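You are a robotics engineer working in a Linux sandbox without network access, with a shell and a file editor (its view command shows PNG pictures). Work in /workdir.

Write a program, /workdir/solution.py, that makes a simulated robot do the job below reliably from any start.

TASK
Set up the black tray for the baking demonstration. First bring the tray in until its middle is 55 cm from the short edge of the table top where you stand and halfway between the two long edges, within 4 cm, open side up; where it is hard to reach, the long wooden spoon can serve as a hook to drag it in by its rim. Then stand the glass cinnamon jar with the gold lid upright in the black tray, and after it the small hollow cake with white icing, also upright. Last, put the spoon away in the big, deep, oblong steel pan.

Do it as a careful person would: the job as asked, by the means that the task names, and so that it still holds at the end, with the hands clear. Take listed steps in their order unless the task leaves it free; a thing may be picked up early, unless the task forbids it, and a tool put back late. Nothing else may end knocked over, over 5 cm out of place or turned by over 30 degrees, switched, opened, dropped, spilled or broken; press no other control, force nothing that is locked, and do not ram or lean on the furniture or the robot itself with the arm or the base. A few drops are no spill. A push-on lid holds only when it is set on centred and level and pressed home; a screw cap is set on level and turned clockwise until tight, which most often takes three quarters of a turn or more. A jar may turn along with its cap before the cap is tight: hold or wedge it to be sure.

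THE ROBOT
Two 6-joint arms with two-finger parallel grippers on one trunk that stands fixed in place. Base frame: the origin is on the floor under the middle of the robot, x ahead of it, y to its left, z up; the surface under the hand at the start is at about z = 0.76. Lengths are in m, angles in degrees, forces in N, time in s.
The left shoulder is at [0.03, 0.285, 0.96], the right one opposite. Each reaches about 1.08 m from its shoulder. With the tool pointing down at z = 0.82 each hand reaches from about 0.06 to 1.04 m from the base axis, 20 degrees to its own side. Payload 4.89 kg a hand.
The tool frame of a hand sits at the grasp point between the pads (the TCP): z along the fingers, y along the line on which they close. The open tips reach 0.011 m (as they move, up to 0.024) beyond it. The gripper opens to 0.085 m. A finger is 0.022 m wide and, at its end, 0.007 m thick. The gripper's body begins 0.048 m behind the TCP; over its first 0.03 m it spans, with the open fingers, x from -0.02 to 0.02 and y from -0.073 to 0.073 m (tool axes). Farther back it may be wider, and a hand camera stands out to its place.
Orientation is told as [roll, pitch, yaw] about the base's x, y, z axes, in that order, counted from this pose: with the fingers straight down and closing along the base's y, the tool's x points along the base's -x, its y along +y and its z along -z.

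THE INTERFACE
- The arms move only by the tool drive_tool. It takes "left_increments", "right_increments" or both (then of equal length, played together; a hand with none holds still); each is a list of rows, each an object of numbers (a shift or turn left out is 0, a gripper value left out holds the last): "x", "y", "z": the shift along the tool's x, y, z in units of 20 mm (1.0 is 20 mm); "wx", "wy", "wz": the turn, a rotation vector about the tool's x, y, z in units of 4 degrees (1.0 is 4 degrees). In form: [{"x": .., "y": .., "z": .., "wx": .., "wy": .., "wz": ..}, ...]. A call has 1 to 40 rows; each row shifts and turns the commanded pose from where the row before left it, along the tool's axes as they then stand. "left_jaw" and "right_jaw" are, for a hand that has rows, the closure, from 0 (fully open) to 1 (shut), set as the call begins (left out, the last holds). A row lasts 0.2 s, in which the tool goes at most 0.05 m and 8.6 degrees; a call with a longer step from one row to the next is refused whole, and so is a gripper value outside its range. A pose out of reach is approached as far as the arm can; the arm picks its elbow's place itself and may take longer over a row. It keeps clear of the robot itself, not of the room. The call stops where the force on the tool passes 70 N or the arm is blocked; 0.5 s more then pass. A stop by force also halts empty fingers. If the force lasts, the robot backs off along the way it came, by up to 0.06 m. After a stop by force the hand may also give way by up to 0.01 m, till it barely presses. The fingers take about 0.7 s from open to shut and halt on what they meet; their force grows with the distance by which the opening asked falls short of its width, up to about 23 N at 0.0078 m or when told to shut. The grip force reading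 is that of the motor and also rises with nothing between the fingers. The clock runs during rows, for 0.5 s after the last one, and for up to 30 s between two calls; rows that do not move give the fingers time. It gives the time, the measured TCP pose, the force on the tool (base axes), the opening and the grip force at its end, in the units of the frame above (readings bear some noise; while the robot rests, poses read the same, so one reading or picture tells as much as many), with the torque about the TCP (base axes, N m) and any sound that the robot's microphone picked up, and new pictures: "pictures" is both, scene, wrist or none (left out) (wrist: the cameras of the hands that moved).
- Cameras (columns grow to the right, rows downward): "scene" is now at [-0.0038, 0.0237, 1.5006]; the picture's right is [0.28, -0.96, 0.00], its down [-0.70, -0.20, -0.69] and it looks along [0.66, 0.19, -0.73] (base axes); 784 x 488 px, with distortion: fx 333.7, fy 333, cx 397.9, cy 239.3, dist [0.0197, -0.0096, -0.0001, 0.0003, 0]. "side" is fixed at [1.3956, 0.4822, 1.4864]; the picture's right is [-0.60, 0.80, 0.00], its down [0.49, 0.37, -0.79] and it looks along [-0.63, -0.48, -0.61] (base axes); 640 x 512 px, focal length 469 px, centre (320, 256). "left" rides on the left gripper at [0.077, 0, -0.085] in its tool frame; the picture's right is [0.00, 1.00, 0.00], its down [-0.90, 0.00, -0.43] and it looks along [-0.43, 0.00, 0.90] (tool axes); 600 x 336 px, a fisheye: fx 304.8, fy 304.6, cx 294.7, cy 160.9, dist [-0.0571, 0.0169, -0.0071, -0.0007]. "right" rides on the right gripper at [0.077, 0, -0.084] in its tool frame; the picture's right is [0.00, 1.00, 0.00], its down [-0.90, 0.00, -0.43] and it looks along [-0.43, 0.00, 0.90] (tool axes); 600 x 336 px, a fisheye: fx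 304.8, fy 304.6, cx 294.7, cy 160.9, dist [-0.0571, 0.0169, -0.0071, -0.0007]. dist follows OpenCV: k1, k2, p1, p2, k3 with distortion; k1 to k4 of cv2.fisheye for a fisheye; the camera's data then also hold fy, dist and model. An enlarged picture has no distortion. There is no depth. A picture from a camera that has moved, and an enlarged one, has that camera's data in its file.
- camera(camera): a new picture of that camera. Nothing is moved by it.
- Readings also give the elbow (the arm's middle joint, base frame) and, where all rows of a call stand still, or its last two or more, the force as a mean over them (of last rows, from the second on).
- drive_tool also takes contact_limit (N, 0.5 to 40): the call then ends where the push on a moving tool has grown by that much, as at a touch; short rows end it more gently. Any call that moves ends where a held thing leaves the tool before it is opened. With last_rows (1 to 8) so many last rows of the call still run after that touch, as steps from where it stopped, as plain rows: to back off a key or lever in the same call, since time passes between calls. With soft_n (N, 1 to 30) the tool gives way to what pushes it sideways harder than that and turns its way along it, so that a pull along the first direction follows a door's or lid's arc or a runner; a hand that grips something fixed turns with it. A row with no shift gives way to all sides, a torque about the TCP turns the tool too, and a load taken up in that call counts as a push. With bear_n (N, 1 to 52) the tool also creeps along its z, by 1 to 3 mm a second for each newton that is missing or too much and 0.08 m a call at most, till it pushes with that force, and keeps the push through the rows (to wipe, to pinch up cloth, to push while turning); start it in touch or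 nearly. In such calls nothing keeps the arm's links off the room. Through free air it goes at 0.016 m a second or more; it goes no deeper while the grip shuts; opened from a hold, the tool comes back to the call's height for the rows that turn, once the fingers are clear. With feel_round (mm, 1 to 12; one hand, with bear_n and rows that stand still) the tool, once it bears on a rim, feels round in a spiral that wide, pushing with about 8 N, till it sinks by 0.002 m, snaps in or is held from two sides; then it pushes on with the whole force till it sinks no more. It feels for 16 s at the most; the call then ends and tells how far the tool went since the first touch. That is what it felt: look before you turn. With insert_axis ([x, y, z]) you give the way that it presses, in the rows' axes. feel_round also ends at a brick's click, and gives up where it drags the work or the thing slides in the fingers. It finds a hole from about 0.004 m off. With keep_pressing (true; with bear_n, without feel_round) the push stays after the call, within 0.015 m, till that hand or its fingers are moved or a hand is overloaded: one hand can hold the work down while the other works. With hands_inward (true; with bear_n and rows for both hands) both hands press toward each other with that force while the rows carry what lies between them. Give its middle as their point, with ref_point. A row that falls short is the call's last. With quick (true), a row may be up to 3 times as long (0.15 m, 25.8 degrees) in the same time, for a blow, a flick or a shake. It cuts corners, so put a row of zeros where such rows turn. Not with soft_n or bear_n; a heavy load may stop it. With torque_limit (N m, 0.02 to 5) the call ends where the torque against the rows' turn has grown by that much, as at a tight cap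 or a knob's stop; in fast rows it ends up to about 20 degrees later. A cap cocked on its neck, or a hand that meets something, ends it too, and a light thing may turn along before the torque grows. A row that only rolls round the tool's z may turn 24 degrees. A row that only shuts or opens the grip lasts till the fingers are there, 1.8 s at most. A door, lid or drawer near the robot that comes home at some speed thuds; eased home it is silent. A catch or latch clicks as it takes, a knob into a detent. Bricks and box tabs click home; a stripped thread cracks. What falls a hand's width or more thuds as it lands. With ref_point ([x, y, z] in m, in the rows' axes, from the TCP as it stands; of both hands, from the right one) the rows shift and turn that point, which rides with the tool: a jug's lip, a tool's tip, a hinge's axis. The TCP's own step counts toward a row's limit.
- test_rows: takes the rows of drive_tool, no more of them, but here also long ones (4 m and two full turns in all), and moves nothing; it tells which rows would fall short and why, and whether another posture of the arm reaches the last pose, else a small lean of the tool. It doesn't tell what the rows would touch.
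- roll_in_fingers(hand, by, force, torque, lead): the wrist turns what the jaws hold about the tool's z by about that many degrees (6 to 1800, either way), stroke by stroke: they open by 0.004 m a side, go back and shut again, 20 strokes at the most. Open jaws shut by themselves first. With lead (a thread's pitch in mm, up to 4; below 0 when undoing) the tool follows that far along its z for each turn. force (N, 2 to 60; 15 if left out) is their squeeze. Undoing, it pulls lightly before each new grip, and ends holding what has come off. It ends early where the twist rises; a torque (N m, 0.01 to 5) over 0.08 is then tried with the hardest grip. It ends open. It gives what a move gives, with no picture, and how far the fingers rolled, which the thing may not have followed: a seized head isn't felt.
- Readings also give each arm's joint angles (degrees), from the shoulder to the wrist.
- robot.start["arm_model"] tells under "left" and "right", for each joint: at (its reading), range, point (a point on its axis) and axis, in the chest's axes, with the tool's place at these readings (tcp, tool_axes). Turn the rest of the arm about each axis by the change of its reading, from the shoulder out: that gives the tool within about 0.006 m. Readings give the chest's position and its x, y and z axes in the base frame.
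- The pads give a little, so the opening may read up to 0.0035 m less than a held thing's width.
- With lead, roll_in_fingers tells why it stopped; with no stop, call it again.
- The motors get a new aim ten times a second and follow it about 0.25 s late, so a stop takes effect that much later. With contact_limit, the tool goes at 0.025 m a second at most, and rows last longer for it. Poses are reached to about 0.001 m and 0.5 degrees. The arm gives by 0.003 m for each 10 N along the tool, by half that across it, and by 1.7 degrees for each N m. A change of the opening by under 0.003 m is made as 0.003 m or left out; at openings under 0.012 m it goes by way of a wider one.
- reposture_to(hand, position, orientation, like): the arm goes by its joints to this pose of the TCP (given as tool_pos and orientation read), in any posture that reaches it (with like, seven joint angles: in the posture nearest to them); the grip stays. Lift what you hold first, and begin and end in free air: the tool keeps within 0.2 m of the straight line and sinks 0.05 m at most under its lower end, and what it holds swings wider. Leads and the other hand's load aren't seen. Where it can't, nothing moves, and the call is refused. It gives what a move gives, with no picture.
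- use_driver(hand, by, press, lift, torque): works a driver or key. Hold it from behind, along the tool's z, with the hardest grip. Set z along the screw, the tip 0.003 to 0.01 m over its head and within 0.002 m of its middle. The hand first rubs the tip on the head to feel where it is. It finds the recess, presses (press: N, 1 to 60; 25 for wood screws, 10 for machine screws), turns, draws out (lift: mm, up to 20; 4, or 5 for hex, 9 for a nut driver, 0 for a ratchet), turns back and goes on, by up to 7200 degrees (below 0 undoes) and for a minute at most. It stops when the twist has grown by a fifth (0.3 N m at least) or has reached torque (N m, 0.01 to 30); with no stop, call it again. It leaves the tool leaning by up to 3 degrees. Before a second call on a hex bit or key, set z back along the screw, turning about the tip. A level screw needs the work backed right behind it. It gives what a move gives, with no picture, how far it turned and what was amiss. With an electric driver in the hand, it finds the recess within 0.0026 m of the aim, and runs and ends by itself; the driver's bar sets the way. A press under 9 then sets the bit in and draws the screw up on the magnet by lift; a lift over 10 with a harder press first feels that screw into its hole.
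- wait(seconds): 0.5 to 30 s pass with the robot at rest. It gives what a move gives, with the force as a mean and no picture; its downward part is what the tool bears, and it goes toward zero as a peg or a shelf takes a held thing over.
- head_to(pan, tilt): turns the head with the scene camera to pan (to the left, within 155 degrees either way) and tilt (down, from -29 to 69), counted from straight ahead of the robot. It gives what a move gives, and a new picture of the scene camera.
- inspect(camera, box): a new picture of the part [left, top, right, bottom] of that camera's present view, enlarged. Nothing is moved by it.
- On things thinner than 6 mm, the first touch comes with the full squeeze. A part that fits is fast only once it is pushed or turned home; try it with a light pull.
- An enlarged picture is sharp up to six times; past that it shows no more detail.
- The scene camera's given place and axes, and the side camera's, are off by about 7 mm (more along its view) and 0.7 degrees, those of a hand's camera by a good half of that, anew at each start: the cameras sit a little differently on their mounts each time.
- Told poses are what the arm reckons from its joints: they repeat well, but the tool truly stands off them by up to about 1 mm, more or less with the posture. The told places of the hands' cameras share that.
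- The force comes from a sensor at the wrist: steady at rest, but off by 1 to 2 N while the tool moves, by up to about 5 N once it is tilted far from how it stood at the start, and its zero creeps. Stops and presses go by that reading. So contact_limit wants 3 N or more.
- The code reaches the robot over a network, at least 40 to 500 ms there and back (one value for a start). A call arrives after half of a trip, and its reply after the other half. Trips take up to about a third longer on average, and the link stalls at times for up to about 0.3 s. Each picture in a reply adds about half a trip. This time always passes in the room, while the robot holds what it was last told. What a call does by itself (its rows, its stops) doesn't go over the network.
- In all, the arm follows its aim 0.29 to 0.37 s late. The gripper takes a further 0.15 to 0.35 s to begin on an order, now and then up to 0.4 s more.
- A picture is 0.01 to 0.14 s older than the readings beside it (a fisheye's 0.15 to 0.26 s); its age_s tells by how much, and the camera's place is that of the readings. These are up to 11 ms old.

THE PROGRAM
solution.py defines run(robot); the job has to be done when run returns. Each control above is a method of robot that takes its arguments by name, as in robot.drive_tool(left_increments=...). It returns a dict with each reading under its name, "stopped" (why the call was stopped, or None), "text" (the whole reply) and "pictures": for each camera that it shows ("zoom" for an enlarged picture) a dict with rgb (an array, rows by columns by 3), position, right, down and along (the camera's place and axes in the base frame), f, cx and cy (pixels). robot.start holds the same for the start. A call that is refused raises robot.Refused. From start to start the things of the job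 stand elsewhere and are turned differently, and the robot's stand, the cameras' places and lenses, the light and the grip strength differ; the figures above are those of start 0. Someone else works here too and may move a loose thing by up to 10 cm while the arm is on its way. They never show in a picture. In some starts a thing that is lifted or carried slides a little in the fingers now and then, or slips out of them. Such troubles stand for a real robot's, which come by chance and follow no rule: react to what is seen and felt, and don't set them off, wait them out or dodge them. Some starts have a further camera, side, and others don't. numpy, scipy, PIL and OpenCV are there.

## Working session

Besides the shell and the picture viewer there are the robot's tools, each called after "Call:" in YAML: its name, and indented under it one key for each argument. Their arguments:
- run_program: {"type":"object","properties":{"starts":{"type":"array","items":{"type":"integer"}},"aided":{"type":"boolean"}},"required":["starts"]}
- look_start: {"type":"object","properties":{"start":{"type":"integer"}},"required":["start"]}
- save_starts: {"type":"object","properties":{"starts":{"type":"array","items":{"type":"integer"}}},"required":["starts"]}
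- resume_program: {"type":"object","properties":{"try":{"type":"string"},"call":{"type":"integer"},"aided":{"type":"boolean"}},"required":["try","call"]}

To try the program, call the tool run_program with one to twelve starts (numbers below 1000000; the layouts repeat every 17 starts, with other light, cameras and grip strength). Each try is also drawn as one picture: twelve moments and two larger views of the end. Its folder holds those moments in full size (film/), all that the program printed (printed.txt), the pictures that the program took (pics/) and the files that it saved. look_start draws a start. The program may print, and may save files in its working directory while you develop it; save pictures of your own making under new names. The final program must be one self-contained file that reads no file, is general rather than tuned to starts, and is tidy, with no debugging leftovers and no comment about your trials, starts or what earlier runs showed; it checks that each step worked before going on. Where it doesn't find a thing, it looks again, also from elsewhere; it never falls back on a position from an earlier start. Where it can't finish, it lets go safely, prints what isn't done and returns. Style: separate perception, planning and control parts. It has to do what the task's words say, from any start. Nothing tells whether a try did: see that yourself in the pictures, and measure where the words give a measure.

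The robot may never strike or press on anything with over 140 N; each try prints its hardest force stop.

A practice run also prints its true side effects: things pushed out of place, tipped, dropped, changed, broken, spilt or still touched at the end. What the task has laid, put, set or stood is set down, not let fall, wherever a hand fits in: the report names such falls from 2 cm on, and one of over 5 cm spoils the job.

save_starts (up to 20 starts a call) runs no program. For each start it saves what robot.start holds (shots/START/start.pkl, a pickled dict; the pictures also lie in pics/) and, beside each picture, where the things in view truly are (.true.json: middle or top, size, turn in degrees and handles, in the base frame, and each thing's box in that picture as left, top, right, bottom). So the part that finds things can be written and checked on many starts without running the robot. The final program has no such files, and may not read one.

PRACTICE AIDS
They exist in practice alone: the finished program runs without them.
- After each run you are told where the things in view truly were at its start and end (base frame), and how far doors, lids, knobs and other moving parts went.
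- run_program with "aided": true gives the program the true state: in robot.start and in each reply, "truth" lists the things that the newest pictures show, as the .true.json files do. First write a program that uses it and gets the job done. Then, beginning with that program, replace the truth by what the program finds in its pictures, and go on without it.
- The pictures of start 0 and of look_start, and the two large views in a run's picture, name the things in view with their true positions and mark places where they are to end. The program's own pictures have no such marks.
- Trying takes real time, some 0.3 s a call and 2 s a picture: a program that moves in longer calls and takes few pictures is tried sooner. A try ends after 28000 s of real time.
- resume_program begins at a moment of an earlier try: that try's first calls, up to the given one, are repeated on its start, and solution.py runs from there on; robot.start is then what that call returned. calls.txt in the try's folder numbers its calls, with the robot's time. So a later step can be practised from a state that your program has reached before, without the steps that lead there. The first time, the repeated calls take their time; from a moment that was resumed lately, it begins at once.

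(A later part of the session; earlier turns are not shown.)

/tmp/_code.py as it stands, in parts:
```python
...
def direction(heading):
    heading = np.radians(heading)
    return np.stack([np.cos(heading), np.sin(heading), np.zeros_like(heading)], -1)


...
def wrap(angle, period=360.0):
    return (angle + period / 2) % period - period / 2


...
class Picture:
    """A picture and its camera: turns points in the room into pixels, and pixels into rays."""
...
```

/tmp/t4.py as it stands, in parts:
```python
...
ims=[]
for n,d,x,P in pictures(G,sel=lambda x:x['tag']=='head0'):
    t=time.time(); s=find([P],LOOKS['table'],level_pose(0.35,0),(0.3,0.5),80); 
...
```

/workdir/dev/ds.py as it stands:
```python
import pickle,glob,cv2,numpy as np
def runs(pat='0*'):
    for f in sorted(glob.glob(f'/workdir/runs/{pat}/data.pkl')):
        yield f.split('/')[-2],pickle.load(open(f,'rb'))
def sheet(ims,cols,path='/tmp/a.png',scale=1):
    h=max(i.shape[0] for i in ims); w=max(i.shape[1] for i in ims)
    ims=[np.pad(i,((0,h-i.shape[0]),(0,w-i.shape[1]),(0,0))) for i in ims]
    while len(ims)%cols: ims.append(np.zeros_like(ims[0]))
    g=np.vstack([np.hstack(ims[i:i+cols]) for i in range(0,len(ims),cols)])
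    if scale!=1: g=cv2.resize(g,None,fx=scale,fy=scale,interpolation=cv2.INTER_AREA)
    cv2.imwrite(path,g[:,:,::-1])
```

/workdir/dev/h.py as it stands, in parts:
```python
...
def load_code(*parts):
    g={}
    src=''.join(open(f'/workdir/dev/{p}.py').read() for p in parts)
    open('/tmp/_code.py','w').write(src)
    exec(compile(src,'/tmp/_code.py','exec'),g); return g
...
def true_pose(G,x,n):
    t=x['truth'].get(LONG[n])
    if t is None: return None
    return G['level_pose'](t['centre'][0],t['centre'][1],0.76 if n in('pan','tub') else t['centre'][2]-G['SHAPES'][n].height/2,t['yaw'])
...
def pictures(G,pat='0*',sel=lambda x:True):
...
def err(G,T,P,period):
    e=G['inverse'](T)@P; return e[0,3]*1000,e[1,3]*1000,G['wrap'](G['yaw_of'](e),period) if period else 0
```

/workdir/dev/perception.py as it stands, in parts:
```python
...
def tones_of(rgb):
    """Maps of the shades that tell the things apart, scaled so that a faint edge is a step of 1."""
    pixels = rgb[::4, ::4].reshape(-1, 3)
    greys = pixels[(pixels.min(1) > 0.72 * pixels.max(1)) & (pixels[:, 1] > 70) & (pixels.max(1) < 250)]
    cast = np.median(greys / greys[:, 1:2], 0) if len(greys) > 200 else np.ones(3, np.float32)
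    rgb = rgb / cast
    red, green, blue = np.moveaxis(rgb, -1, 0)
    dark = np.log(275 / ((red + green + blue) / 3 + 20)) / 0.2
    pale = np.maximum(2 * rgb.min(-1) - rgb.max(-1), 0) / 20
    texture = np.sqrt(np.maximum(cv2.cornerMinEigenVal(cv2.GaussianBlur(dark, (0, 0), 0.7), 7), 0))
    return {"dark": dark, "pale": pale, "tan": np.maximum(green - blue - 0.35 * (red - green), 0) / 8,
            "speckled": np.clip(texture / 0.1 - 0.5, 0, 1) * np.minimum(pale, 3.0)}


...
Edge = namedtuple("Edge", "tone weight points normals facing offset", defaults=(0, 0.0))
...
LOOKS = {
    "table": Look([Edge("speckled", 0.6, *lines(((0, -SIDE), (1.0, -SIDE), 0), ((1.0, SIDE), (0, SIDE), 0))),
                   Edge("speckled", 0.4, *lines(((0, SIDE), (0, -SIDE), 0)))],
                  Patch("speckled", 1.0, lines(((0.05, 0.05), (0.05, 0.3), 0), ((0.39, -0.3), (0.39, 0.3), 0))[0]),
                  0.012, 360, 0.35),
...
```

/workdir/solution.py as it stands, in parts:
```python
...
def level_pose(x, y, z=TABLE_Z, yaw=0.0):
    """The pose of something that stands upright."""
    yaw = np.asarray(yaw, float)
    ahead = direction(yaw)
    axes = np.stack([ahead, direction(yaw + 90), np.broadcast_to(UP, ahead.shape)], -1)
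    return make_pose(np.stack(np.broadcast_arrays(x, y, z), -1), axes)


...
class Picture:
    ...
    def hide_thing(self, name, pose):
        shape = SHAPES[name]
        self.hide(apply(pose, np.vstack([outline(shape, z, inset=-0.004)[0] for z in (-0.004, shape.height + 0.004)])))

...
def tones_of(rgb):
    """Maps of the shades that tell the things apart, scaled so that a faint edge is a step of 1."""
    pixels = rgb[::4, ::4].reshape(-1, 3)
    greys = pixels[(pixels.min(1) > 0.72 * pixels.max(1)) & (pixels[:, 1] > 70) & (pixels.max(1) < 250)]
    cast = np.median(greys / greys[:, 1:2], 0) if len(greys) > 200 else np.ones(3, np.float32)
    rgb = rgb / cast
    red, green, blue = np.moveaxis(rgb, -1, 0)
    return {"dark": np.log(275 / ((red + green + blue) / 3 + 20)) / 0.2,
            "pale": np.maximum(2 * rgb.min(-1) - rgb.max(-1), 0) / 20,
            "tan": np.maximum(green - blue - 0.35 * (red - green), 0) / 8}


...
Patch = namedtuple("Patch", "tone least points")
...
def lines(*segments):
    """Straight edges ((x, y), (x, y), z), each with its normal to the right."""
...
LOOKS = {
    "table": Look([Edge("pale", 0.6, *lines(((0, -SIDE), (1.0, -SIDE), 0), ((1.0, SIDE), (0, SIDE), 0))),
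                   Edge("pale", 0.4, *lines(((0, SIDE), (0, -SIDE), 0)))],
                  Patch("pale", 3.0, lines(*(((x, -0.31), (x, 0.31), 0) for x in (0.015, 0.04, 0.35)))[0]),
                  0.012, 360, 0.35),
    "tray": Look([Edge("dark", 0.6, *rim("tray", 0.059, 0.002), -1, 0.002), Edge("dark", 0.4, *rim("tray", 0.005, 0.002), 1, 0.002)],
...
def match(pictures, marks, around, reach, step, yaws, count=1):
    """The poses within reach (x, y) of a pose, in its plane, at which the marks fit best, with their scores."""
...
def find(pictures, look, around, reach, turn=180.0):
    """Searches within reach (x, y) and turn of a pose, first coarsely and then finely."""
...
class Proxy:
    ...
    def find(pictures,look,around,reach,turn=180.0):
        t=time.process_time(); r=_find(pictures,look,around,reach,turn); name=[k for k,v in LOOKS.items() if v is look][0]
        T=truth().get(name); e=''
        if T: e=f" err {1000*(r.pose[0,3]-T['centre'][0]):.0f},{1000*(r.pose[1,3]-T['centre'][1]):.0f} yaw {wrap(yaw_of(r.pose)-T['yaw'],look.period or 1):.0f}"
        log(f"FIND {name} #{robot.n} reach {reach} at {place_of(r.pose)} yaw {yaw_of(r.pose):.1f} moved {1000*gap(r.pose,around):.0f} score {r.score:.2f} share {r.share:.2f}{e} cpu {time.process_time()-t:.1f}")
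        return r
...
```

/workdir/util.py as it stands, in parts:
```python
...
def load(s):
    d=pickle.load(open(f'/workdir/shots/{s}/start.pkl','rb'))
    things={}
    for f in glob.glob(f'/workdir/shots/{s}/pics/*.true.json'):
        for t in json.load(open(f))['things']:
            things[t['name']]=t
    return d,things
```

View /tmp/a.png

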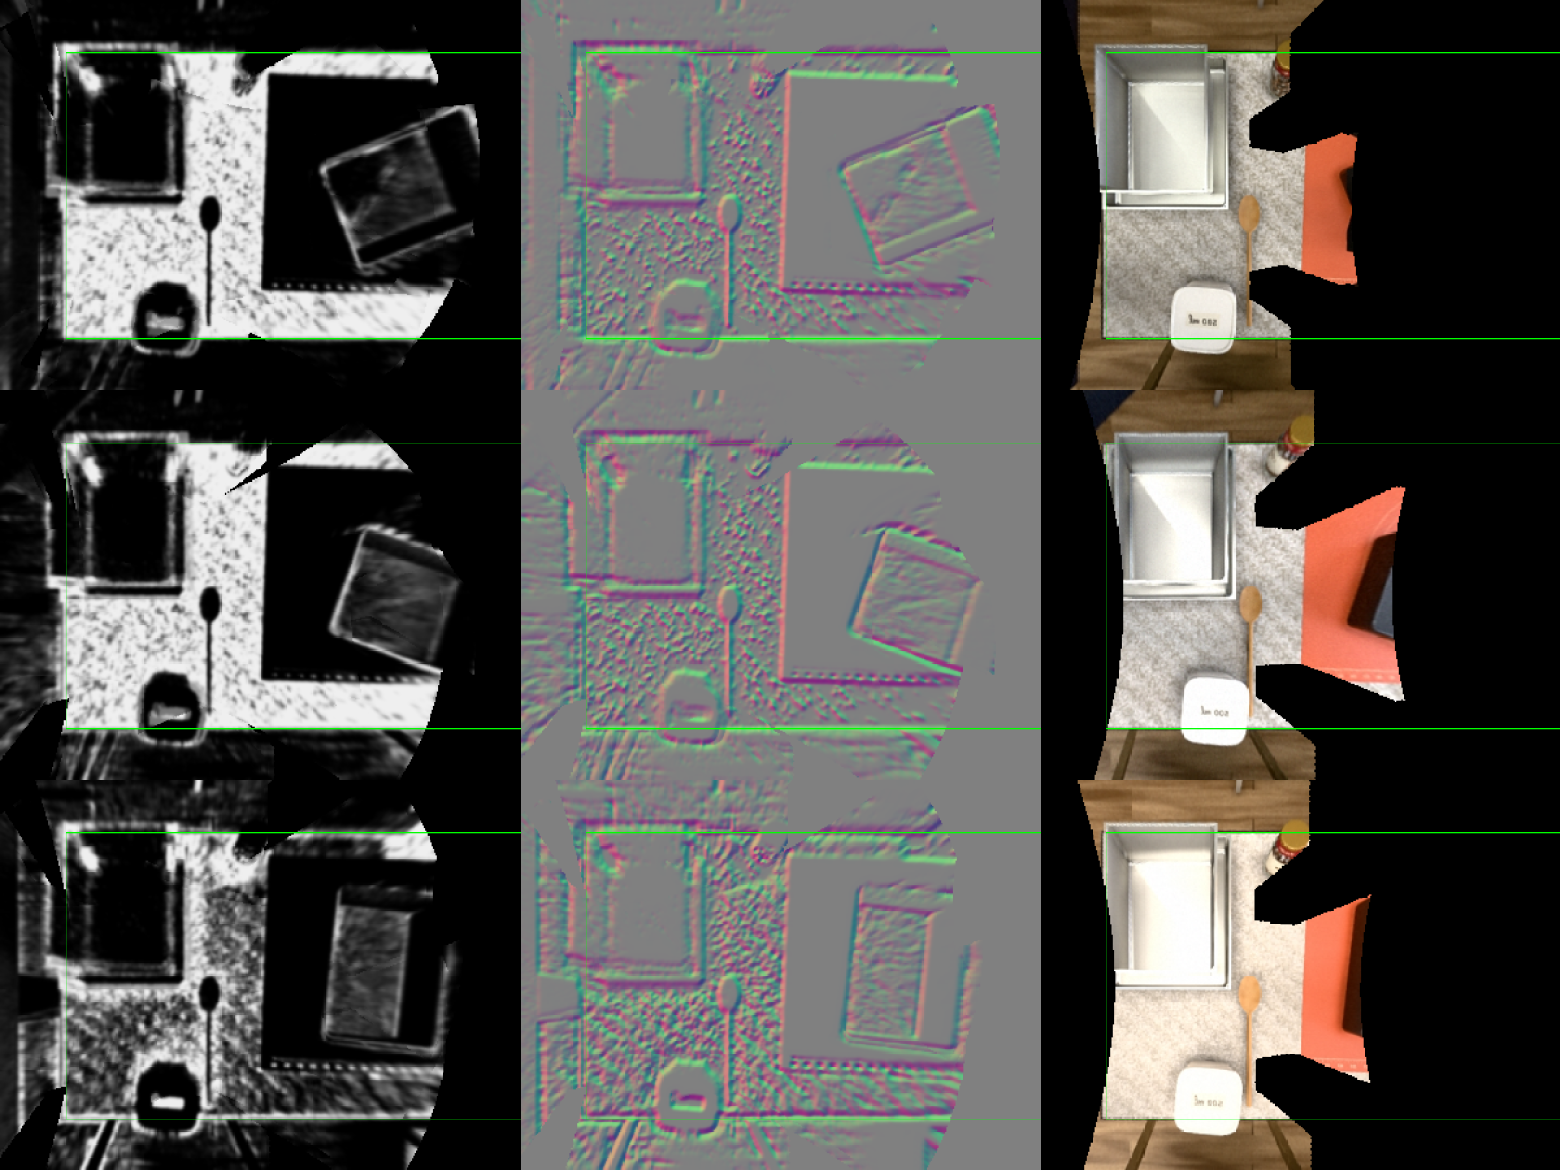

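```bash
cd /workdir && grep -n -A3 '"pale":\|"table": Look' runs/010_start41/solution.py | head -20; cat > /tmp/t9.py <<'E'
import sys; sys.path.insert(0,'/workdir/dev')
from h import *
G=load_code('base','perception','planning'); globals().update(G)
from itertools import groupby
L=LOOKS['table']
def look(tone,patch): return L._replace(edges=[e._replace(tone=tone) for e in L.edges],patch=patch)
patch=Patch('pale',2.0,lines(((0.39,-0.3),(0.39,0.3),0))[0])
for n,grp in groupby(pictures(G,'00[48]*',sel=lambda x:x['tag'] in('survey',)),key=lambda r:r[0].split(':')[0]):
    grp=list(grp); T=grp[0][1]['table']; Ps=[g[3] for g in grp]; out=[]
    for hide in (0,1):
        if hide:
            for P in Ps:
                for k in('pan','tub','jar'): P.hide_thing(k,true_pose(G,grp[0][2],k))
        lk=look('pale',patch)
        r=find(Ps,lk,T@level_pose(-.02,.01,0,.5),0.05,3)
        t=match(Ps,lk.edges+[lk.patch],T@level_pose(-.004,0,0),0.006,0.0024,np.linspace(-.4,.4,5))[0]
        out.append(f"{np.round(err(G,T,r.pose,360),1)} {r.score*r.share:.2f} {r.share:.2f} true {t[1]:.2f}")
    print(n,' | '.join(out))
E
python /tmp/t9.py
```

```text
231:            "pale": np.minimum(np.minimum(red, green), blue) / 20,
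232-            "tan": np.maximum(green - blue - 0.35 * (red - green), 0) / 8}
233-
234-
--
323:    "table": Look([Edge("pale", 0.6, *lines(((0, -SIDE), (1.0, -SIDE), 0), ((1.0, SIDE), (0, SIDE), 0))),
324-                   Edge("pale", 0.4, *lines(((0, SIDE), (0, -SIDE), 0)))],
325-                  Patch("pale", 3.0, lines(*(((0.02, y), (0.4, y), 0) for y in (-0.29, -0.1, 0.1, 0.29)))[0]),
326-                  0.012, 360, 0.35),
start1 [-8.7 -0.9  0.2] 0.29 0.87 true 0.38 | [-6.8  1.5 -0.2] 0.40 0.55 true 0.40
start3 [-6.6 -0.3 -0. ] 0.37 0.87 true 0.37 | [-6.4 -1.  -0. ] 0.42 0.55 true 0.42
start5 [-34.6   1.9  -0.4] 0.26 0.75 true 0.34 | [-4.  -1.1  0.2] 0.37 0.51 true 0.37
start24 [-20.8   1.1  -0.2] 0.35 0.89 true 0.33 | [-8.5 -0.  -0. ] 0.41 0.56 true 0.42
start25 [-6.7  0.7  0. ] 0.37 0.86 true 0.40 | [-6.1  1.5 -0. ] 0.36 0.54 true 0.36
start27 [-5.5 -0.5  0.1] 0.37 0.88 true 0.37 | [-7.3  1.7 -0.3] 0.41 0.53 true 0.41
start29 [-10.4   0.6  -0.3] 0.33 0.87 true 0.42 | [-6.8 -0.  -0. ] 0.38 0.54 true 0.39
start31 [ 55.2 -28.7   2.6] 0.26 0.81 true 0.35 | [-4.  -2.1  0.1] 0.36 0.49 true 0.36
start33 [-13.3  23.9  -2.1] 0.29 0.89 true 0.36 | [-8.2  2.  -0.2] 0.40 0.56 true 0.40
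```

```bash
cd /workdir && cat > /tmp/t9.py <<'E'
import sys; sys.path.insert(0,'/workdir/dev')
from h import *
G=load_code('base','perception','planning'); globals().update(G)
from itertools import groupby
L=LOOKS['table']
def look(tone,patch,step): return L._replace(edges=[e._replace(tone=tone) for e in L.edges],patch=patch,step=step)
def more(P):
    P.tones['old']=P.rgb.min(-1)/20; return P
pA=lambda tone,l:Patch(tone,l,lines(*(((0.02, y), (0.4, y), 0) for y in (-0.29, -0.1, 0.1, 0.29)))[0])
pB=lambda tone,l:Patch(tone,l,lines(((0.39,-0.3),(0.39,0.3),0),((0.01,0.05),(0.01,0.3),0))[0])
V={'oldA':('old',pA('old',3)),'newA':('pale',pA('pale',2)),'newB':('pale',pB('pale',2)),'oldB':('old',pB('old',3))}
print('wrist')
for n,grp in groupby(pictures(G,'00[48]*',sel=lambda x:x['tag'] in('survey',)),key=lambda r:r[0].split(':')[0]):
    grp=list(grp); T=grp[0][1]['table']; Ps=[more(g[3]) for g in grp]; out=[]
    for P in Ps:
        for k in('pan','tub','jar'): P.hide_thing(k,true_pose(G,grp[0][2],k))
    for k,(tone,patch) in V.items():
        r=find(Ps,look(tone,patch,0.006),T@level_pose(-.03,.02,0,1.5),0.07,4)
        out.append(f"{k} %.0f %.0f %.1f s%.2f"%(*err(G,T,r.pose,360),r.score))
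    print(n,' | '.join(out))
print('head')
def heads():
    for n,d,x,P in pictures(G,'00[48]*',sel=lambda x:x['tag']=='head0'): yield n,d['table'],P
    import json
    for s in sorted(map(int,os.listdir('/workdir/shots'))):
        st=pickle.load(open(f'/workdir/shots/{s}/start.pkl','rb')); tr=json.load(open(f'/workdir/shots/{s}/pics/000_scene.true.json'))
        tr=tr if isinstance(tr,list) else tr['things']
        tb=[t for t in tr if 'table top' in t['name'] and 'skirt' in t['name']][0]; yaw=wrap(tb['yaw']+180); o=np.array(tb['top'])-direction(yaw)*0.898
        yield f'shot{s}',level_pose(o[0],o[1],0.76,yaw),Picture(st['pictures']['scene'])
for n,T,P in heads():
    more(P); out=[]
    for k,(tone,patch) in V.items():
        r=find([P],look(tone,patch,0.012),level_pose(0.35,0),(0.3,0.5),80)
        r2=find([P],look(tone,patch,0.006),r.pose,0.07,4)
        out.append(f"{k} %.0f %.0f %.1f s%.2f"%(*err(G,T,r.pose,360),r.score)+" > %.0f %.0f %.1f s%.2f"%(*err(G,T,r2.pose,360),r2.score))
    print(n,' | '.join(out))
E
python /tmp/t9.py
```

```text
wrist
start1 oldA -61 -1 0.1 s0.55 | newA -5 -1 0.2 s0.67 | newB -5 -1 0.2 s0.70 | oldB -5 -0 0.1 s0.66
start3 oldA -61 -2 0.1 s0.56 | newA -5 -2 0.1 s0.71 | newB -5 -2 0.1 s0.72 | oldB -5 -2 0.2 s0.69
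start5 oldA -4 -0 0.1 s0.64 | newA -5 -0 0.0 s0.66 | newB -5 -0 0.0 s0.68 | oldB -4 -0 0.1 s0.64
start24 oldA -63 -2 0.2 s0.57 | newA -6 -2 0.3 s0.68 | newB -6 -2 0.3 s0.70 | oldB -6 -1 0.2 s0.67
start25 oldA -60 -0 0.1 s0.50 | newA -4 0 0.1 s0.64 | newB -4 0 0.1 s0.63 | oldB -4 -0 0.1 s0.59
start27 oldA -60 -1 0.1 s0.54 | newA -4 -1 0.1 s0.70 | newB -4 -1 0.1 s0.71 | oldB -4 -1 0.1 s0.68
start29 oldA -110 1 -0.1 s0.49 | newA -7 0 -0.0 s0.62 | newB -7 0 -0.0 s0.63 | oldB -109 -1 0.1 s0.42
start31 oldA -4 -2 0.0 s0.66 | newA -4 -2 0.0 s0.68 | newB -4 -2 0.0 s0.70 | oldB -4 -2 0.0 s0.66
start33 oldA -6 -0 0.1 s0.63 | newA -6 0 0.1 s0.65 | newB -6 0 0.1 s0.67 | oldB -6 -0 0.1 s0.63
head
start1:0 oldA -2 12 0.0 s0.53 > -2 12 -0.1 s0.51 | newA -2 12 -0.1 s0.57 > -2 11 -0.1 s0.54 | newB -2 12 -0.1 s0.56 > -2 11 -0.0 s0.53 | oldB -2 12 0.1 s0.55 > -2 12 -0.1 s0.53
start3:0 oldA 0 3 -0.1 s0.69 > 0 5 -0.2 s0.66 | newA 0 3 -0.1 s0.71 > -0 4 -0.3 s0.70 | newB -0 3 -0.2 s0.69 > -1 4 -0.2 s0.68 | oldB -0 3 -0.1 s0.69 > -0 5 -0.2 s0.66
start5:0 oldA -8 7 0.5 s0.56 > -9 7 0.5 s0.52 | newA -8 6 0.7 s0.62 > -9 6 0.7 s0.58 | newB -8 5 0.7 s0.63 > -9 5 0.7 s0.62 | oldB -9 4 0.7 s0.59 > -9 4 0.8 s0.58
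start24:0 oldA -15 3 0.2 s0.63 > -15 3 0.2 s0.60 | newA -15 4 0.2 s0.65 > -15 5 0.1 s0.61 | newB -15 4 0.2 s0.65 > -15 5 0.1 s0.62 | oldB -15 3 0.2 s0.64 > -15 3 0.2 s0.61
start25:0 oldA -18 -9 0.3 s0.46 > -18 -10 0.7 s0.43 | newA -18 -9 0.3 s0.58 > -18 -9 0.7 s0.54 | newB -18 -8 0.3 s0.61 > -18 -9 0.7 s0.55 | oldB -18 -10 0.5 s0.50 > -18 -10 0.9 s0.47
start27:0 oldA -1 14 -0.1 s0.53 > -1 1 -0.1 s0.55 | newA -1 12 -0.0 s0.57 > -1 1 -0.1 s0.59 | newB -1 12 -0.0 s0.58 > -1 1 -0.1 s0.61 | oldB -1 14 -0.1 s0.54 > -1 1 -0.1 s0.56
start29:0 oldA -2 -3 0.6 s0.75 > -3 -3 0.6 s0.75 | newA -2 -2 0.5 s0.75 > -3 -2 0.5 s0.75 | newB -2 -2 0.5 s0.75 > -3 -3 0.5 s0.74 | oldB -2 -3 0.6 s0.75 > -3 -3 0.6 s0.74
start31:0 oldA -11 -5 0.5 s0.67 > -12 -5 0.5 s0.66 | newA -11 -6 0.5 s0.69 > -12 -5 0.5 s0.70 | newB -12 -8 0.6 s0.70 > -12 -7 0.7 s0.70 | oldB -12 -8 0.6 s0.68 > -12 -7 0.7 s0.69
start33:0 oldA -11 5 -0.2 s0.51 > -12 4 0.1 s0.48 | newA -11 3 -0.2 s0.63 > -12 3 0.1 s0.54 | newB -11 2 -0.1 s0.64 > -12 3 0.1 s0.55 | oldB -11 5 -0.2 s0.53 > -12 4 0.1 s0.51
shot0 oldA -7 4 0.6 s0.54 > -7 3 0.6 s0.53 | newA -7 -9 0.3 s0.57 > -7 -10 0.3 s0.56 | newB -7 -9 0.3 s0.58 > -7 -10 0.3 s0.57 | oldB -7 4 0.6 s0.54 > -7 3 0.6 s0.54
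shot1 oldA -5 12 -0.1 s0.63 > -5 13 -0.1 s0.62 | newA -5 13 -0.1 s0.69 > -5 12 -0.0 s0.67 | newB -5 13 -0.1 s0.71 > -5 12 -0.0 s0.69 | oldB -5 12 -0.1 s0.67 > -5 13 -0.1 s0.66
shot2 oldA 3 -2 -0.5 s0.69 > 3 -1 -0.5 s0.63 | newA 4 -1 -0.6 s0.69 > 3 -1 -0.7 s0.63 | newB 4 -1 -0.6 s0.70 > 3 -1 -0.6 s0.64 | oldB 3 -2 -0.5 s0.69 > 3 -2 -0.5 s0.64
shot3 oldA 0 3 -0.2 s0.70 > 0 3 -0.2 s0.69 | newA 0 2 -0.1 s0.75 > -0 3 -0.1 s0.75 | newB -0 3 -0.2 s0.76 > -0 2 -0.2 s0.74 | oldB -0 3 -0.2 s0.71 > -0 3 -0.2 s0.70
shot4 oldA -14 24 -0.1 s0.74 > -14 24 -0.1 s0.72 | newA -14 25 -0.0 s0.75 > -14 25 -0.1 s0.74 | newB -14 25 -0.0 s0.76 > -14 25 -0.1 s0.74 | oldB -14 24 -0.1 s0.74 > -14 24 -0.1 s0.72
shot5 oldA -8 6 0.7 s0.50 > -8 6 0.6 s0.46 | newA -8 6 0.6 s0.54 > -8 6 0.7 s0.54 | newB -8 4 0.8 s0.53 > -8 3 0.7 s0.53 | oldB -8 4 0.8 s0.52 > -8 3 0.9 s0.51
shot6 oldA 2 -8 -0.1 s0.48 > 1 -9 -0.0 s0.50 | newA 2 -8 -0.1 s0.55 > 1 -8 -0.1 s0.56 | newB 2 -7 -0.1 s0.50 > 1 -7 -0.1 s0.51 | oldB 2 -10 -0.1 s0.43 > 1 -9 -0.0 s0.46
shot7 oldA -4 13 0.5 s0.52 > -5 12 0.4 s0.47 | newA -5 12 0.4 s0.56 > -5 12 0.3 s0.51 | newB -5 12 0.4 s0.56 > -5 11 0.5 s0.50 | oldB -4 11 0.5 s0.52 > -4 11 0.5 s0.47
shot8 oldA -7 -13 0.3 s0.65 > -7 -13 0.3 s0.63 | newA -7 -12 0.3 s0.69 > -7 -13 0.3 s0.66 | newB -7 -13 0.3 s0.72 > -7 -14 0.4 s0.69 | oldB -7 -12 0.3 s0.70 > -7 -13 0.3 s0.68
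shot9 oldA 3 -1 -0.2 s0.47 > 3 -3 -0.1 s0.47 | newA 3 -3 0.0 s0.50 > 3 -3 -0.0 s0.49 | newB 3 -4 0.0 s0.52 > 3 -5 0.1 s0.52 | oldB 3 -4 0.0 s0.49 > 3 -4 0.1 s0.50
shot10 oldA -14 13 0.1 s0.52 > -15 17 0.2 s0.51 | newA -15 12 0.0 s0.63 > -15 16 0.3 s0.57 | newB -15 12 0.2 s0.65 > -15 16 0.3 s0.58 | oldB -15 12 0.0 s0.53 > -15 17 0.2 s0.54
shot11 oldA -14 6 -0.1 s0.63 > -14 5 -0.1 s0.62 | newA -14 5 -0.1 s0.66 > -14 5 -0.1 s0.65 | newB -14 5 -0.2 s0.67 > -14 5 -0.1 s0.67 | oldB -14 5 -0.1 s0.65 > -14 5 -0.1 s0.64
shot12 oldA 6 -6 -0.4 s0.52 > 6 -8 -0.3 s0.47 | newA 6 -5 -0.5 s0.61 > 6 -6 -0.5 s0.57 | newB 6 -8 -0.3 s0.63 > 6 -8 -0.3 s0.60 | oldB 6 -7 -0.5 s0.57 > 6 -7 -0.4 s0.54
shot13 oldA -6 7 0.4 s0.67 > -6 7 0.4 s0.64 | newA -6 6 0.5 s0.69 > -6 6 0.4 s0.65 | newB -6 6 0.5 s0.68 > -6 6 0.4 s0.64 | oldB -6 7 0.4 s0.66 > -6 7 0.4 s0.63
shot14 oldA -8 8 -0.4 s0.55 > -8 8 -0.4 s0.54 | newA -8 8 -0.4 s0.60 > -8 7 -0.3 s0.59 | newB -8 6 -0.3 s0.65 > -9 5 -0.2 s0.64 | oldB -9 4 -0.2 s0.62 > -9 5 -0.2 s0.62
shot15 oldA -8 -1 0.7 s0.68 > -8 -1 0.8 s0.68 | newA -8 -2 0.8 s0.72 > -8 -2 0.7 s0.71 | newB -8 -2 0.8 s0.72 > -8 -2 0.7 s0.71 | oldB -8 -1 0.7 s0.69 > -8 -1 0.8 s0.68
shot16 oldA 3 18 0.6 s0.58 > 3 18 0.6 s0.56 | newA 3 18 0.6 s0.65 > 3 18 0.5 s0.63 | newB 3 18 0.6 s0.72 > 3 17 0.6 s0.71 | oldB 3 18 0.5 s0.69 > 3 17 0.6 s0.69
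```

```bash
cd /workdir && python - <<'E'
p='/workdir/dev/perception.py'; s=open(p).read()
s=s.replace('''    dark = np.log(275 / ((red + green + blue) / 3 + 20)) / 0.2
    pale = np.maximum(2 * rgb.min(-1) - rgb.max(-1), 0) / 20
    texture = np.sqrt(np.maximum(cv2.cornerMinEigenVal(cv2.GaussianBlur(dark, (0, 0), 0.7), 7), 0))
    return {"dark": dark, "pale": pale, "tan": np.maximum(green - blue - 0.35 * (red - green), 0) / 8,
            "speckled": np.clip(texture / 0.1 - 0.5, 0, 1) * np.minimum(pale, 3.0)}
''','''    return {"dark": np.log(275 / ((red + green + blue) / 3 + 20)) / 0.2,
            "pale": np.maximum(2 * rgb.min(-1) - rgb.max(-1), 0) / 20,
            "tan": np.maximum(green - blue - 0.35 * (red - green), 0) / 8}
''')
s=s.replace('Edge("speckled"','Edge("pale"').replace('''Patch("speckled", 1.0, lines(((0.05, 0.05), (0.05, 0.3), 0), ((0.39, -0.3), (0.39, 0.3), 0))[0]),''','''Patch("pale", 2.0, lines(*(((x, -0.3), (x, 0.3), 0) for x in (0.012, 0.39)))[0]),''')
open(p,'w').write(s)
s=open('/tmp/t9.py').read()
import re
s=s.replace("V={'oldA':('old',pA('old',3)),'newA':('pale',pA('pale',2)),'newB':('pale',pB('pale',2)),'oldB':('old',pB('old',3))}","V={'C':('pale',L.patch),'B':('pale',pB('pale',2))}")
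s=s.replace("""        out.append(f"{k} %.0f %.0f %.1f s%.2f"%(*err(G,T,r.pose,360),r.score))""","""        lk=look(tone,patch,0.006); alt=match(Ps,lk.edges+[lk.patch],r.pose,0.1,0.006,np.linspace(-4,4,17),count=2)
        out.append(f"{k} %.0f %.0f %.1f s%.2f"%(*err(G,T,r.pose,360),r.score)+" best %.2f alt %.2f %s"%(alt[0][1],alt[1][1],np.round(err(G,T,alt[1][0],360))))""")
open('/tmp/t9.py','w').write(s)
E
python /tmp/t9.py; cat /tmp/t5.py; cat /tmp/t8.py
```

```text
wrist
start1 C -5 -1 0.2 s0.70 best 0.43 alt 0.36 [-13.  21.  -2.] | B -5 -1 0.2 s0.70 best 0.43 alt 0.36 [-13.  21.  -2.]
start3 C -5 -2 0.1 s0.72 best 0.44 alt 0.38 [-12.  16.  -2.] | B -5 -2 0.1 s0.72 best 0.44 alt 0.38 [-12.  16.  -2.]
start5 C -5 -0 0.0 s0.68 best 0.36 alt 0.32 [-11.  23.  -2.] | B -5 -0 0.0 s0.68 best 0.36 alt 0.32 [-11.  22.  -2.]
start24 C -6 -2 0.3 s0.70 best 0.44 alt 0.38 [-15.  18.  -2.] | B -6 -2 0.3 s0.70 best 0.44 alt 0.38 [-15.  18.  -2.]
start25 C -4 0 0.1 s0.64 best 0.40 alt 0.34 [-12.  29.  -3.] | B -4 0 0.1 s0.63 best 0.40 alt 0.34 [-12.  29.  -3.]
start27 C -4 -1 0.1 s0.71 best 0.42 alt 0.35 [-12.  17.  -2.] | B -4 -1 0.1 s0.71 best 0.42 alt 0.35 [-12.  17.  -2.]
start29 C -7 0 -0.0 s0.63 best 0.41 alt 0.37 [-15.  30.  -3.] | B -7 0 -0.0 s0.63 best 0.41 alt 0.37 [-15.  30.  -3.]
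start31 C -5 -2 0.0 s0.70 best 0.35 alt 0.31 [-10.  19.  -2.] | B -4 -2 0.0 s0.70 best 0.35 alt 0.31 [-10.  19.  -2.]
start33 C -6 0 0.1 s0.67 best 0.42 alt 0.36 [ -5. -12.   2.] | B -6 0 0.1 s0.67 best 0.42 alt 0.36 [ -4. -12.   2.]
head
start1:0 C -2 12 -0.1 s0.57 > -2 11 -0.0 s0.54 | B -2 12 -0.1 s0.56 > -2 11 -0.0 s0.53
start3:0 C -0 3 -0.1 s0.70 > -0 4 -0.3 s0.69 | B -0 3 -0.2 s0.69 > -1 4 -0.2 s0.68
start5:0 C -8 5 0.7 s0.64 > -9 5 0.7 s0.63 | B -8 5 0.7 s0.63 > -9 5 0.7 s0.62
start24:0 C -15 4 0.2 s0.66 > -15 5 0.1 s0.62 | B -15 4 0.2 s0.65 > -15 5 0.1 s0.62
start25:0 C -18 -8 0.3 s0.60 > -18 -9 0.7 s0.55 | B -18 -8 0.3 s0.61 > -18 -9 0.7 s0.55
start27:0 C -1 12 -0.1 s0.59 > -1 1 -0.1 s0.61 | B -1 12 -0.0 s0.58 > -1 1 -0.1 s0.61
start29:0 C -2 -2 0.5 s0.75 > -3 -3 0.5 s0.75 | B -2 -2 0.5 s0.75 > -3 -3 0.5 s0.74
start31:0 C -12 -8 0.6 s0.71 > -12 -7 0.7 s0.71 | B -12 -8 0.6 s0.70 > -12 -7 0.7 s0.70
start33:0 C -11 0 -0.0 s0.65 > -12 4 0.0 s0.57 | B -11 2 -0.1 s0.64 > -12 3 0.1 s0.55
shot0 C -7 -9 0.3 s0.58 > -7 -10 0.3 s0.57 | B -7 -9 0.3 s0.58 > -7 -10 0.3 s0.57
shot1 C -5 13 -0.1 s0.70 > -5 12 -0.0 s0.69 | B -5 13 -0.1 s0.71 > -5 12 -0.0 s0.69
shot2 C 4 -1 -0.6 s0.70 > 3 -1 -0.6 s0.64 | B 4 -1 -0.6 s0.70 > 3 -1 -0.6 s0.64
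shot3 C -0 3 -0.2 s0.75 > -0 2 -0.2 s0.75 | B -0 3 -0.2 s0.76 > -0 2 -0.2 s0.74
shot4 C -14 25 -0.0 s0.76 > -14 25 -0.1 s0.74 | B -14 25 -0.0 s0.76 > -14 25 -0.1 s0.74
shot5 C -8 4 0.8 s0.55 > -8 3 0.7 s0.54 | B -8 4 0.8 s0.53 > -8 3 0.7 s0.53
shot6 C 1 -7 -0.1 s0.51 > 1 -7 -0.1 s0.52 | B 2 -7 -0.1 s0.50 > 1 -7 -0.1 s0.51
shot7 C -5 12 0.4 s0.56 > -4 12 0.3 s0.50 | B -5 12 0.4 s0.56 > -5 11 0.5 s0.50
shot8 C -7 -13 0.3 s0.72 > -7 -14 0.4 s0.69 | B -7 -13 0.3 s0.72 > -7 -14 0.4 s0.69
shot9 C 3 -4 0.0 s0.52 > 3 -5 0.1 s0.52 | B 3 -4 0.0 s0.52 > 3 -5 0.1 s0.52
shot10 C -15 12 0.2 s0.65 > -15 16 0.2 s0.58 | B -15 12 0.2 s0.65 > -15 16 0.3 s0.58
shot11 C -14 6 -0.2 s0.68 > -14 5 -0.1 s0.67 | B -14 5 -0.2 s0.67 > -14 5 -0.1 s0.67
shot12 C 6 -8 -0.3 s0.64 > 6 -8 -0.3 s0.61 | B 6 -8 -0.3 s0.63 > 6 -8 -0.3 s0.60
shot13 C -6 6 0.5 s0.69 > -6 6 0.4 s0.65 | B -6 6 0.5 s0.68 > -6 6 0.4 s0.64
shot14 C -9 5 -0.3 s0.66 > -9 4 -0.2 s0.66 | B -8 6 -0.3 s0.65 > -9 5 -0.2 s0.64
shot15 C -8 -2 0.8 s0.72 > -8 -2 0.7 s0.71 | B -8 -2 0.8 s0.72 > -8 -2 0.7 s0.71
shot16 C 3 17 0.6 s0.73 > 3 17 0.6 s0.71 | B 3 18 0.6 s0.72 > 3 17 0.6 s0.71
import sys; sys.path.insert(0,'/workdir/dev')
from h import *
G=load_code('base','perception','planning'); globals().update(G)
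rng=np.random.default_rng(0)
from collections import defaultdict
R=defaultdict(list)
CASES={'tray':('view tray','pre tray','near tray','over jar','placed jar','over cake','placed cake'),'jar':('pre jar','near jar','placed jar'),'cake':('pre cake','near cake','placed cake'),'spoon':('view spoon','pre spoon','near spoon','placed spoon'),'pan':('view pan','over spoon','placed spoon'),'tub':('view spoon',)}
for n,d,x,P in pictures(G,sys.argv[1] if len(sys.argv)>1 else '0*',sel=lambda x:x['cam']!='scene'):
    for k,tags in CASES.items():
        if x['tag'] in tags:
            T=true_pose(G,x,k); g=T@level_pose(*rng.uniform(-.05,.05,2),0,rng.uniform(-20,20))
            t=time.time(); r=find([P],LOOKS[k],g,0.12,45); t=time.time()-t
            # the same search with the thing itself hidden
            keep=P.clear.copy(); P.hide(apply(T,cover_points(k))); f=find([P],LOOKS[k],g,0.2,180); P.clear=keep
            R[k,x['tag']].append((n,*err(G,T,r.pose,LOOKS[k].period),r.score,r.share,f.score,t))
for k,v in R.items():
    a=np.array([r[1:] for r in v]); e=np.hypot(a[:,0],a[:,1])
    print(k,len(v),'err med %.1f max %.1f'%(np.median(e),e.max()),'mean',a[:,:2].mean(0).round(1),'yaw max %.1f'%abs(a[:,2]).max(),'score min %.2f med %.2f'%(a[:,3].min(),np.median(a[:,3])),'share min %.2f'%a[:,4].min(),'false max %.2f'%a[:,5].max(),'t %.2f'%a[:,6].mean(),[f'{r[0]} {q:.0f}' for r,q in zip(v,e) if q>4])
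import sys; sys.path.insert(0,'/workdir/dev')
from h import *
G=load_code('base','perception','planning'); globals().update(G)
from collections import defaultdict
R=defaultdict(list);Tr=defaultdict(list)
for n,d,x,P in pictures(G,sys.argv[1],sel=lambda x:x['cam']!='scene' and (x['tag'].startswith('view') or x['tag']=='survey')):
    aim=P.on_table(P.centre[None],np.eye(4))[0]
    for k in SHAPES:
        T=true_pose(G,x,k)
        r=find([P],LOOKS[k],level_pose(*aim),0.2)
        if r.share>0.65: (Tr if gap(T,r.pose)<0.025 else R)[k].append((round(r.score,2),n,round(r.share,2),round(gap(T,r.pose),3)))
for k in SHAPES: print(k,'true',len(Tr[k]),sorted(Tr[k])[:4],'\n   false',sorted(R[k])[::-1][:5])
```

```bash
cd /workdir && (python /tmp/t5.py '00[48]*' > /tmp/o5.txt &  python /tmp/t8.py '00[48]*' > /tmp/o8.txt; wait); cat /tmp/o5.txt /tmp/o8.txt; sed -i "s/pictures(G,sel=/pictures(G,'00[48]*',sel=/" /tmp/t4.py; python /tmp/t4.py
```

```text
('tray', 'view tray') 27 err med 2.0 max 3.1 mean [-0.5  0.8] yaw max 0.6 score min 0.67 med 0.74 share min 0.79 false max 0.53 t 0.19 []
('tray', 'pre tray') 9 err med 3.0 max 8.6 mean [-0.2  1.2] yaw max 2.2 score min 0.38 med 0.46 share min 0.54 false max 0.33 t 0.37 ['start3:9 6', 'start24:9 9', 'start25:9 8', 'start27:9 5']
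('tray', 'near tray') 9 err med 8.3 max 29.2 mean [-5.8  0.1] yaw max 5.6 score min 0.23 med 0.41 share min 0.41 false max 0.36 t 0.40 ['start1:10 4', 'start3:10 6', 'start5:10 8', 'start24:10 7', 'start25:10 9', 'start27:10 9', 'start29:10 7', 'start31:10 24', 'start33:10 29']
('jar', 'pre jar') 9 err med 1.0 max 2.3 mean [-0.3  0.2] yaw max 0.0 score min 0.75 med 0.78 share min 1.00 false max 0.52 t 0.01 []
('jar', 'near jar') 9 err med 0.8 max 1.7 mean [-0.3  0.3] yaw max 0.0 score min 0.70 med 0.76 share min 1.00 false max 0.24 t 0.01 []
('tray', 'over jar') 9 err med 18.1 max 137.0 mean [-18.8   0.1] yaw max 2.7 score min 0.11 med 0.46 share min 0.47 false max 0.60 t 0.29 ['start1:19 137', 'start3:19 18', 'start5:19 109', 'start25:19 5', 'start27:19 46', 'start31:19 110']
('tray', 'placed jar') 9 err med 1.5 max 3.9 mean [-0.5  0.6] yaw max 0.4 score min 0.62 med 0.67 share min 0.62 false max 0.65 t 0.21 []
('jar', 'placed jar') 9 err med 1.3 max 2.7 mean [-0.4  0.2] yaw max 0.0 score min 0.77 med 0.80 share min 1.00 false max 0.40 t 0.01 []
('cake', 'pre cake') 10 err med 1.2 max 3.4 mean [0.3 0.3] yaw max 0.0 score min 0.60 med 0.65 share min 1.00 false max 0.36 t 0.02 []
('cake', 'near cake') 10 err med 1.2 max 4.0 mean [0.5 0.2] yaw max 0.0 score min 0.54 med 0.61 share min 1.00 false max 0.26 t 0.02 []
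('tray', 'over cake') 9 err med 1.7 max 2.9 mean [-0.4  0.2] yaw max 1.1 score min 0.24 med 0.51 share min 0.26 false max 0.49 t 0.34 []
('tray', 'placed cake') 9 err med 1.3 max 5.5 mean [-0.9 -0. ] yaw max 0.9 score min 0.32 med 0.67 share min 0.43 false max 0.88 t 0.21 ['start3:39 5']
('cake', 'placed cake') 9 err med 1.3 max 1.8 mean [0.1 0.1] yaw max 0.0 score min 0.49 med 0.67 share min 1.00 false max 0.31 t 0.02 []
('pan', 'view pan') 9 err med 1.4 max 1.7 mean [ 0.2 -0.9] yaw max 0.2 score min 0.49 med 0.57 share min 0.91 false max 0.45 t 0.25 []
('spoon', 'view spoon') 10 err med 1.3 max 2.0 mean [-1.  -0.4] yaw max 0.4 score min 0.57 med 0.60 share min 0.87 false max 0.24 t 0.29 []
('tub', 'view spoon') 10 err med 1.4 max 15.5 mean [-1.  -0.8] yaw max 3.5 score min 0.37 med 0.69 share min 0.47 false max 0.45 t 0.10 ['start5:33 16']
('spoon', 'pre spoon') 10 err med 1.0 max 1.3 mean [ 0.  -0.5] yaw max 0.5 score min 0.58 med 0.62 share min 0.74 false max 0.34 t 0.45 []
('spoon', 'near spoon') 10 err med 1.2 max 1.6 mean [ 0.4 -0.5] yaw max 0.4 score min 0.58 med 0.62 share min 0.72 false max 0.21 t 0.47 []
('pan', 'over spoon') 9 err med 1.6 max 128.8 mean [-11.6 -14.9] yaw max 1.1 score min 0.08 med 0.19 share min 0.47 false max 0.35 t 0.53 ['start5:39 129', 'start31:39 119']
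('spoon', 'placed spoon') 9 err med 1.3 max 1.8 mean [0.6 0. ] yaw max 0.7 score min 0.57 med 0.61 share min 0.75 false max 0.37 t 0.45 []
('pan', 'placed spoon') 9 err med 1.4 max 2.3 mean [ 0.3 -0.8] yaw max 0.4 score min 0.28 med 0.47 share min 0.63 false max 0.32 t 0.32 []
tray true 28 [(np.float64(0.34), 'start33:42', np.float64(0.68), 0.008), (np.float64(0.67), 'start24:8', np.float64(0.81), 0.003), (np.float64(0.69), 'start1:13', np.float64(0.92), 0.002), (np.float64(0.69), 'start24:44', np.float64(0.92), 0.003)] 
   false [(np.float64(0.3), 'start33:32', np.float64(0.93), 0.42), (np.float64(0.3), 'start1:32', np.float64(0.89), 0.419), (np.float64(0.25), 'start25:32', np.float64(0.92), 0.419), (np.float64(0.16), 'start31:32', np.float64(0.72), 0.578), (np.float64(0.15), 'start3:30', np.float64(0.71), 0.639)]
jar true 13 [(np.float64(0.57), 'start27:44', np.float64(1.0), 0.001), (np.float64(0.59), 'start31:44', np.float64(1.0), 0.001), (np.float64(0.61), 'start24:33', np.float64(1.0), 0.004), (np.float64(0.63), 'start27:33', np.float64(0.77), 0.005)] 
   false [(np.float64(0.29), 'start31:3', np.float64(1.0), 0.327), (np.float64(0.29), 'start24:32', np.float64(0.71), 0.522), (np.float64(0.28), 'start31:32', np.float64(1.0), 0.203), (np.float64(0.28), 'start27:13', np.float64(1.0), 0.311), (np.float64(0.27), 'start5:32', np.float64(1.0), 0.193)]
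cake true 10 [(np.float64(0.65), 'start5:44', np.float64(1.0), 0.001), (np.float64(0.71), 'start29:44', np.float64(1.0), 0.002), (np.float64(0.71), 'start3:30', np.float64(1.0), 0.002), (np.float64(0.73), 'start24:44', np.float64(1.0), 0.003)] 
   false [(np.float64(0.36), 'start3:8', np.float64(1.0), 0.308), (np.float64(0.35), 'start27:8', np.float64(1.0), 0.409), (np.float64(0.34), 'start3:13', np.float64(1.0), 0.359), (np.float64(0.34), 'start29:8', np.float64(1.0), 0.425), (np.float64(0.34), 'start24:8', np.float64(1.0), 0.378)]
spoon true 65 [(np.float64(0.3), 'start25:13', np.float64(0.75), 0.025), (np.float64(0.56), 'start24:33', np.float64(0.91), 0.001), (np.float64(0.56), 'start25:4', np.float64(0.9), 0.001), (np.float64(0.57), 'start24:6', np.float64(1.0), 0.002)] 
   false [(np.float64(0.37), 'start27:13', np.float64(0.67), 0.217), (np.float64(0.32), 'start29:32', np.float64(0.93), 0.217), (np.float64(0.29), 'start31:32', np.float64(1.0), 0.218), (np.float64(0.29), 'start31:13', np.float64(1.0), 0.216), (np.float64(0.28), 'start5:32', np.float64(1.0), 0.217)]
pan true 14 [(np.float64(0.3), 'start24:6', np.float64(0.9), 0.002), (np.float64(0.3), 'start29:6', np.float64(0.93), 0.019), (np.float64(0.32), 'start5:3', np.float64(0.9), 0.023), (np.float64(0.36), 'start25:3', np.float64(0.89), 0.003)] 
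   false [(np.float64(0.44), 'start29:13', np.float64(0.93), 0.415), (np.float64(0.44), 'start27:8', np.float64(0.93), 0.613), (np.float64(0.41), 'start29:8', np.float64(0.9), 0.523), (np.float64(0.34), 'start24:5', np.float64(0.77), 0.067), (np.float64(0.3), 'start3:6', np.float64(1.0), 0.028)]
tub true 12 [(np.float64(0.51), 'start29:33', np.float64(1.0), 0.002), (np.float64(0.63), 'start31:33', np.float64(0.74), 0.002), (np.float64(0.68), 'start1:33', np.float64(0.98), 0.001), (np.float64(0.68), 'start31:6', np.float64(1.0), 0.001)] 
   false [(np.float64(0.46), 'start3:5', np.float64(0.77), 0.327), (np.float64(0.45), 'start5:5', np.float64(0.8), 0.327), (np.float64(0.43), 'start33:2', np.float64(0.77), 0.28), (np.float64(0.43), 'start27:5', np.float64(0.78), 0.327), (np.float64(0.43), 'start1:5', np.float64(0.79), 0.326)]
start1:0 table -2 12 -0.1 s0.57 | tray 21 2 s0.45 | jar 8 0 s0.76 | cake 18 0 s0.65 | spoon 16 0 s0.46 | pan 9 -0 s0.49 | tub 20 -0 s0.78
start3:0 table -0 3 -0.1 s0.70 | tray 4 -1 s0.62 | jar 3 0 s0.78 | cake 8 0 s0.62 | spoon 7 0 s0.46 | pan 3 -0 s0.59 | tub 9 0 s0.77
start5:0 table -8 5 0.7 s0.64 | tray 18 2 s0.59 | jar 10 0 s0.78 | cake 18 0 s0.63 | spoon 410 95 s0.27 | pan 5 1 s0.50 | tub 10 -0 s0.77
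start24:0 table -15 4 0.2 s0.66 | tray 11 0 s0.65 | jar 8 0 s0.75 | cake 6 0 s0.62 | spoon 16 2 s0.35 | pan 7 0 s0.50 | tub 9 0 s0.73
start25:0 table -18 -8 0.3 s0.60 | tray 27 1 s0.61 | jar 17 0 s0.77 | cake 18 0 s0.62 | spoon 18 1 s0.41 | pan 15 0 s0.47 | tub 17 0 s0.67
start27:0 table -1 12 -0.1 s0.59 | tray 7 -0 s0.51 | jar 11 0 s0.67 | cake 13 0 s0.61 | spoon 5 -1 s0.42 | pan 6 -0 s0.52 | tub 6 -0 s0.72
start29:0 table -2 -2 0.5 s0.75 | tray 5 -0 s0.44 | jar 5 0 s0.74 | cake 12 0 s0.55 | spoon 4 -0 s0.43 | pan 6 1 s0.26 | tub 3 0 s0.64
start31:0 table -12 -8 0.6 s0.71 | tray 2 0 s0.48 | jar 4 0 s0.78 | cake 6 0 s0.68 | spoon 10 4 s0.27 | pan 8 1 s0.38 | tub 10 1 s0.71
start33:0 table -11 0 -0.0 s0.65 | tray 13 1 s0.57 | jar 11 0 s0.75 | cake 8 0 s0.66 | spoon 9 -0 s0.44 | pan 9 -0 s0.59 | tub 8 -0 s0.72
```

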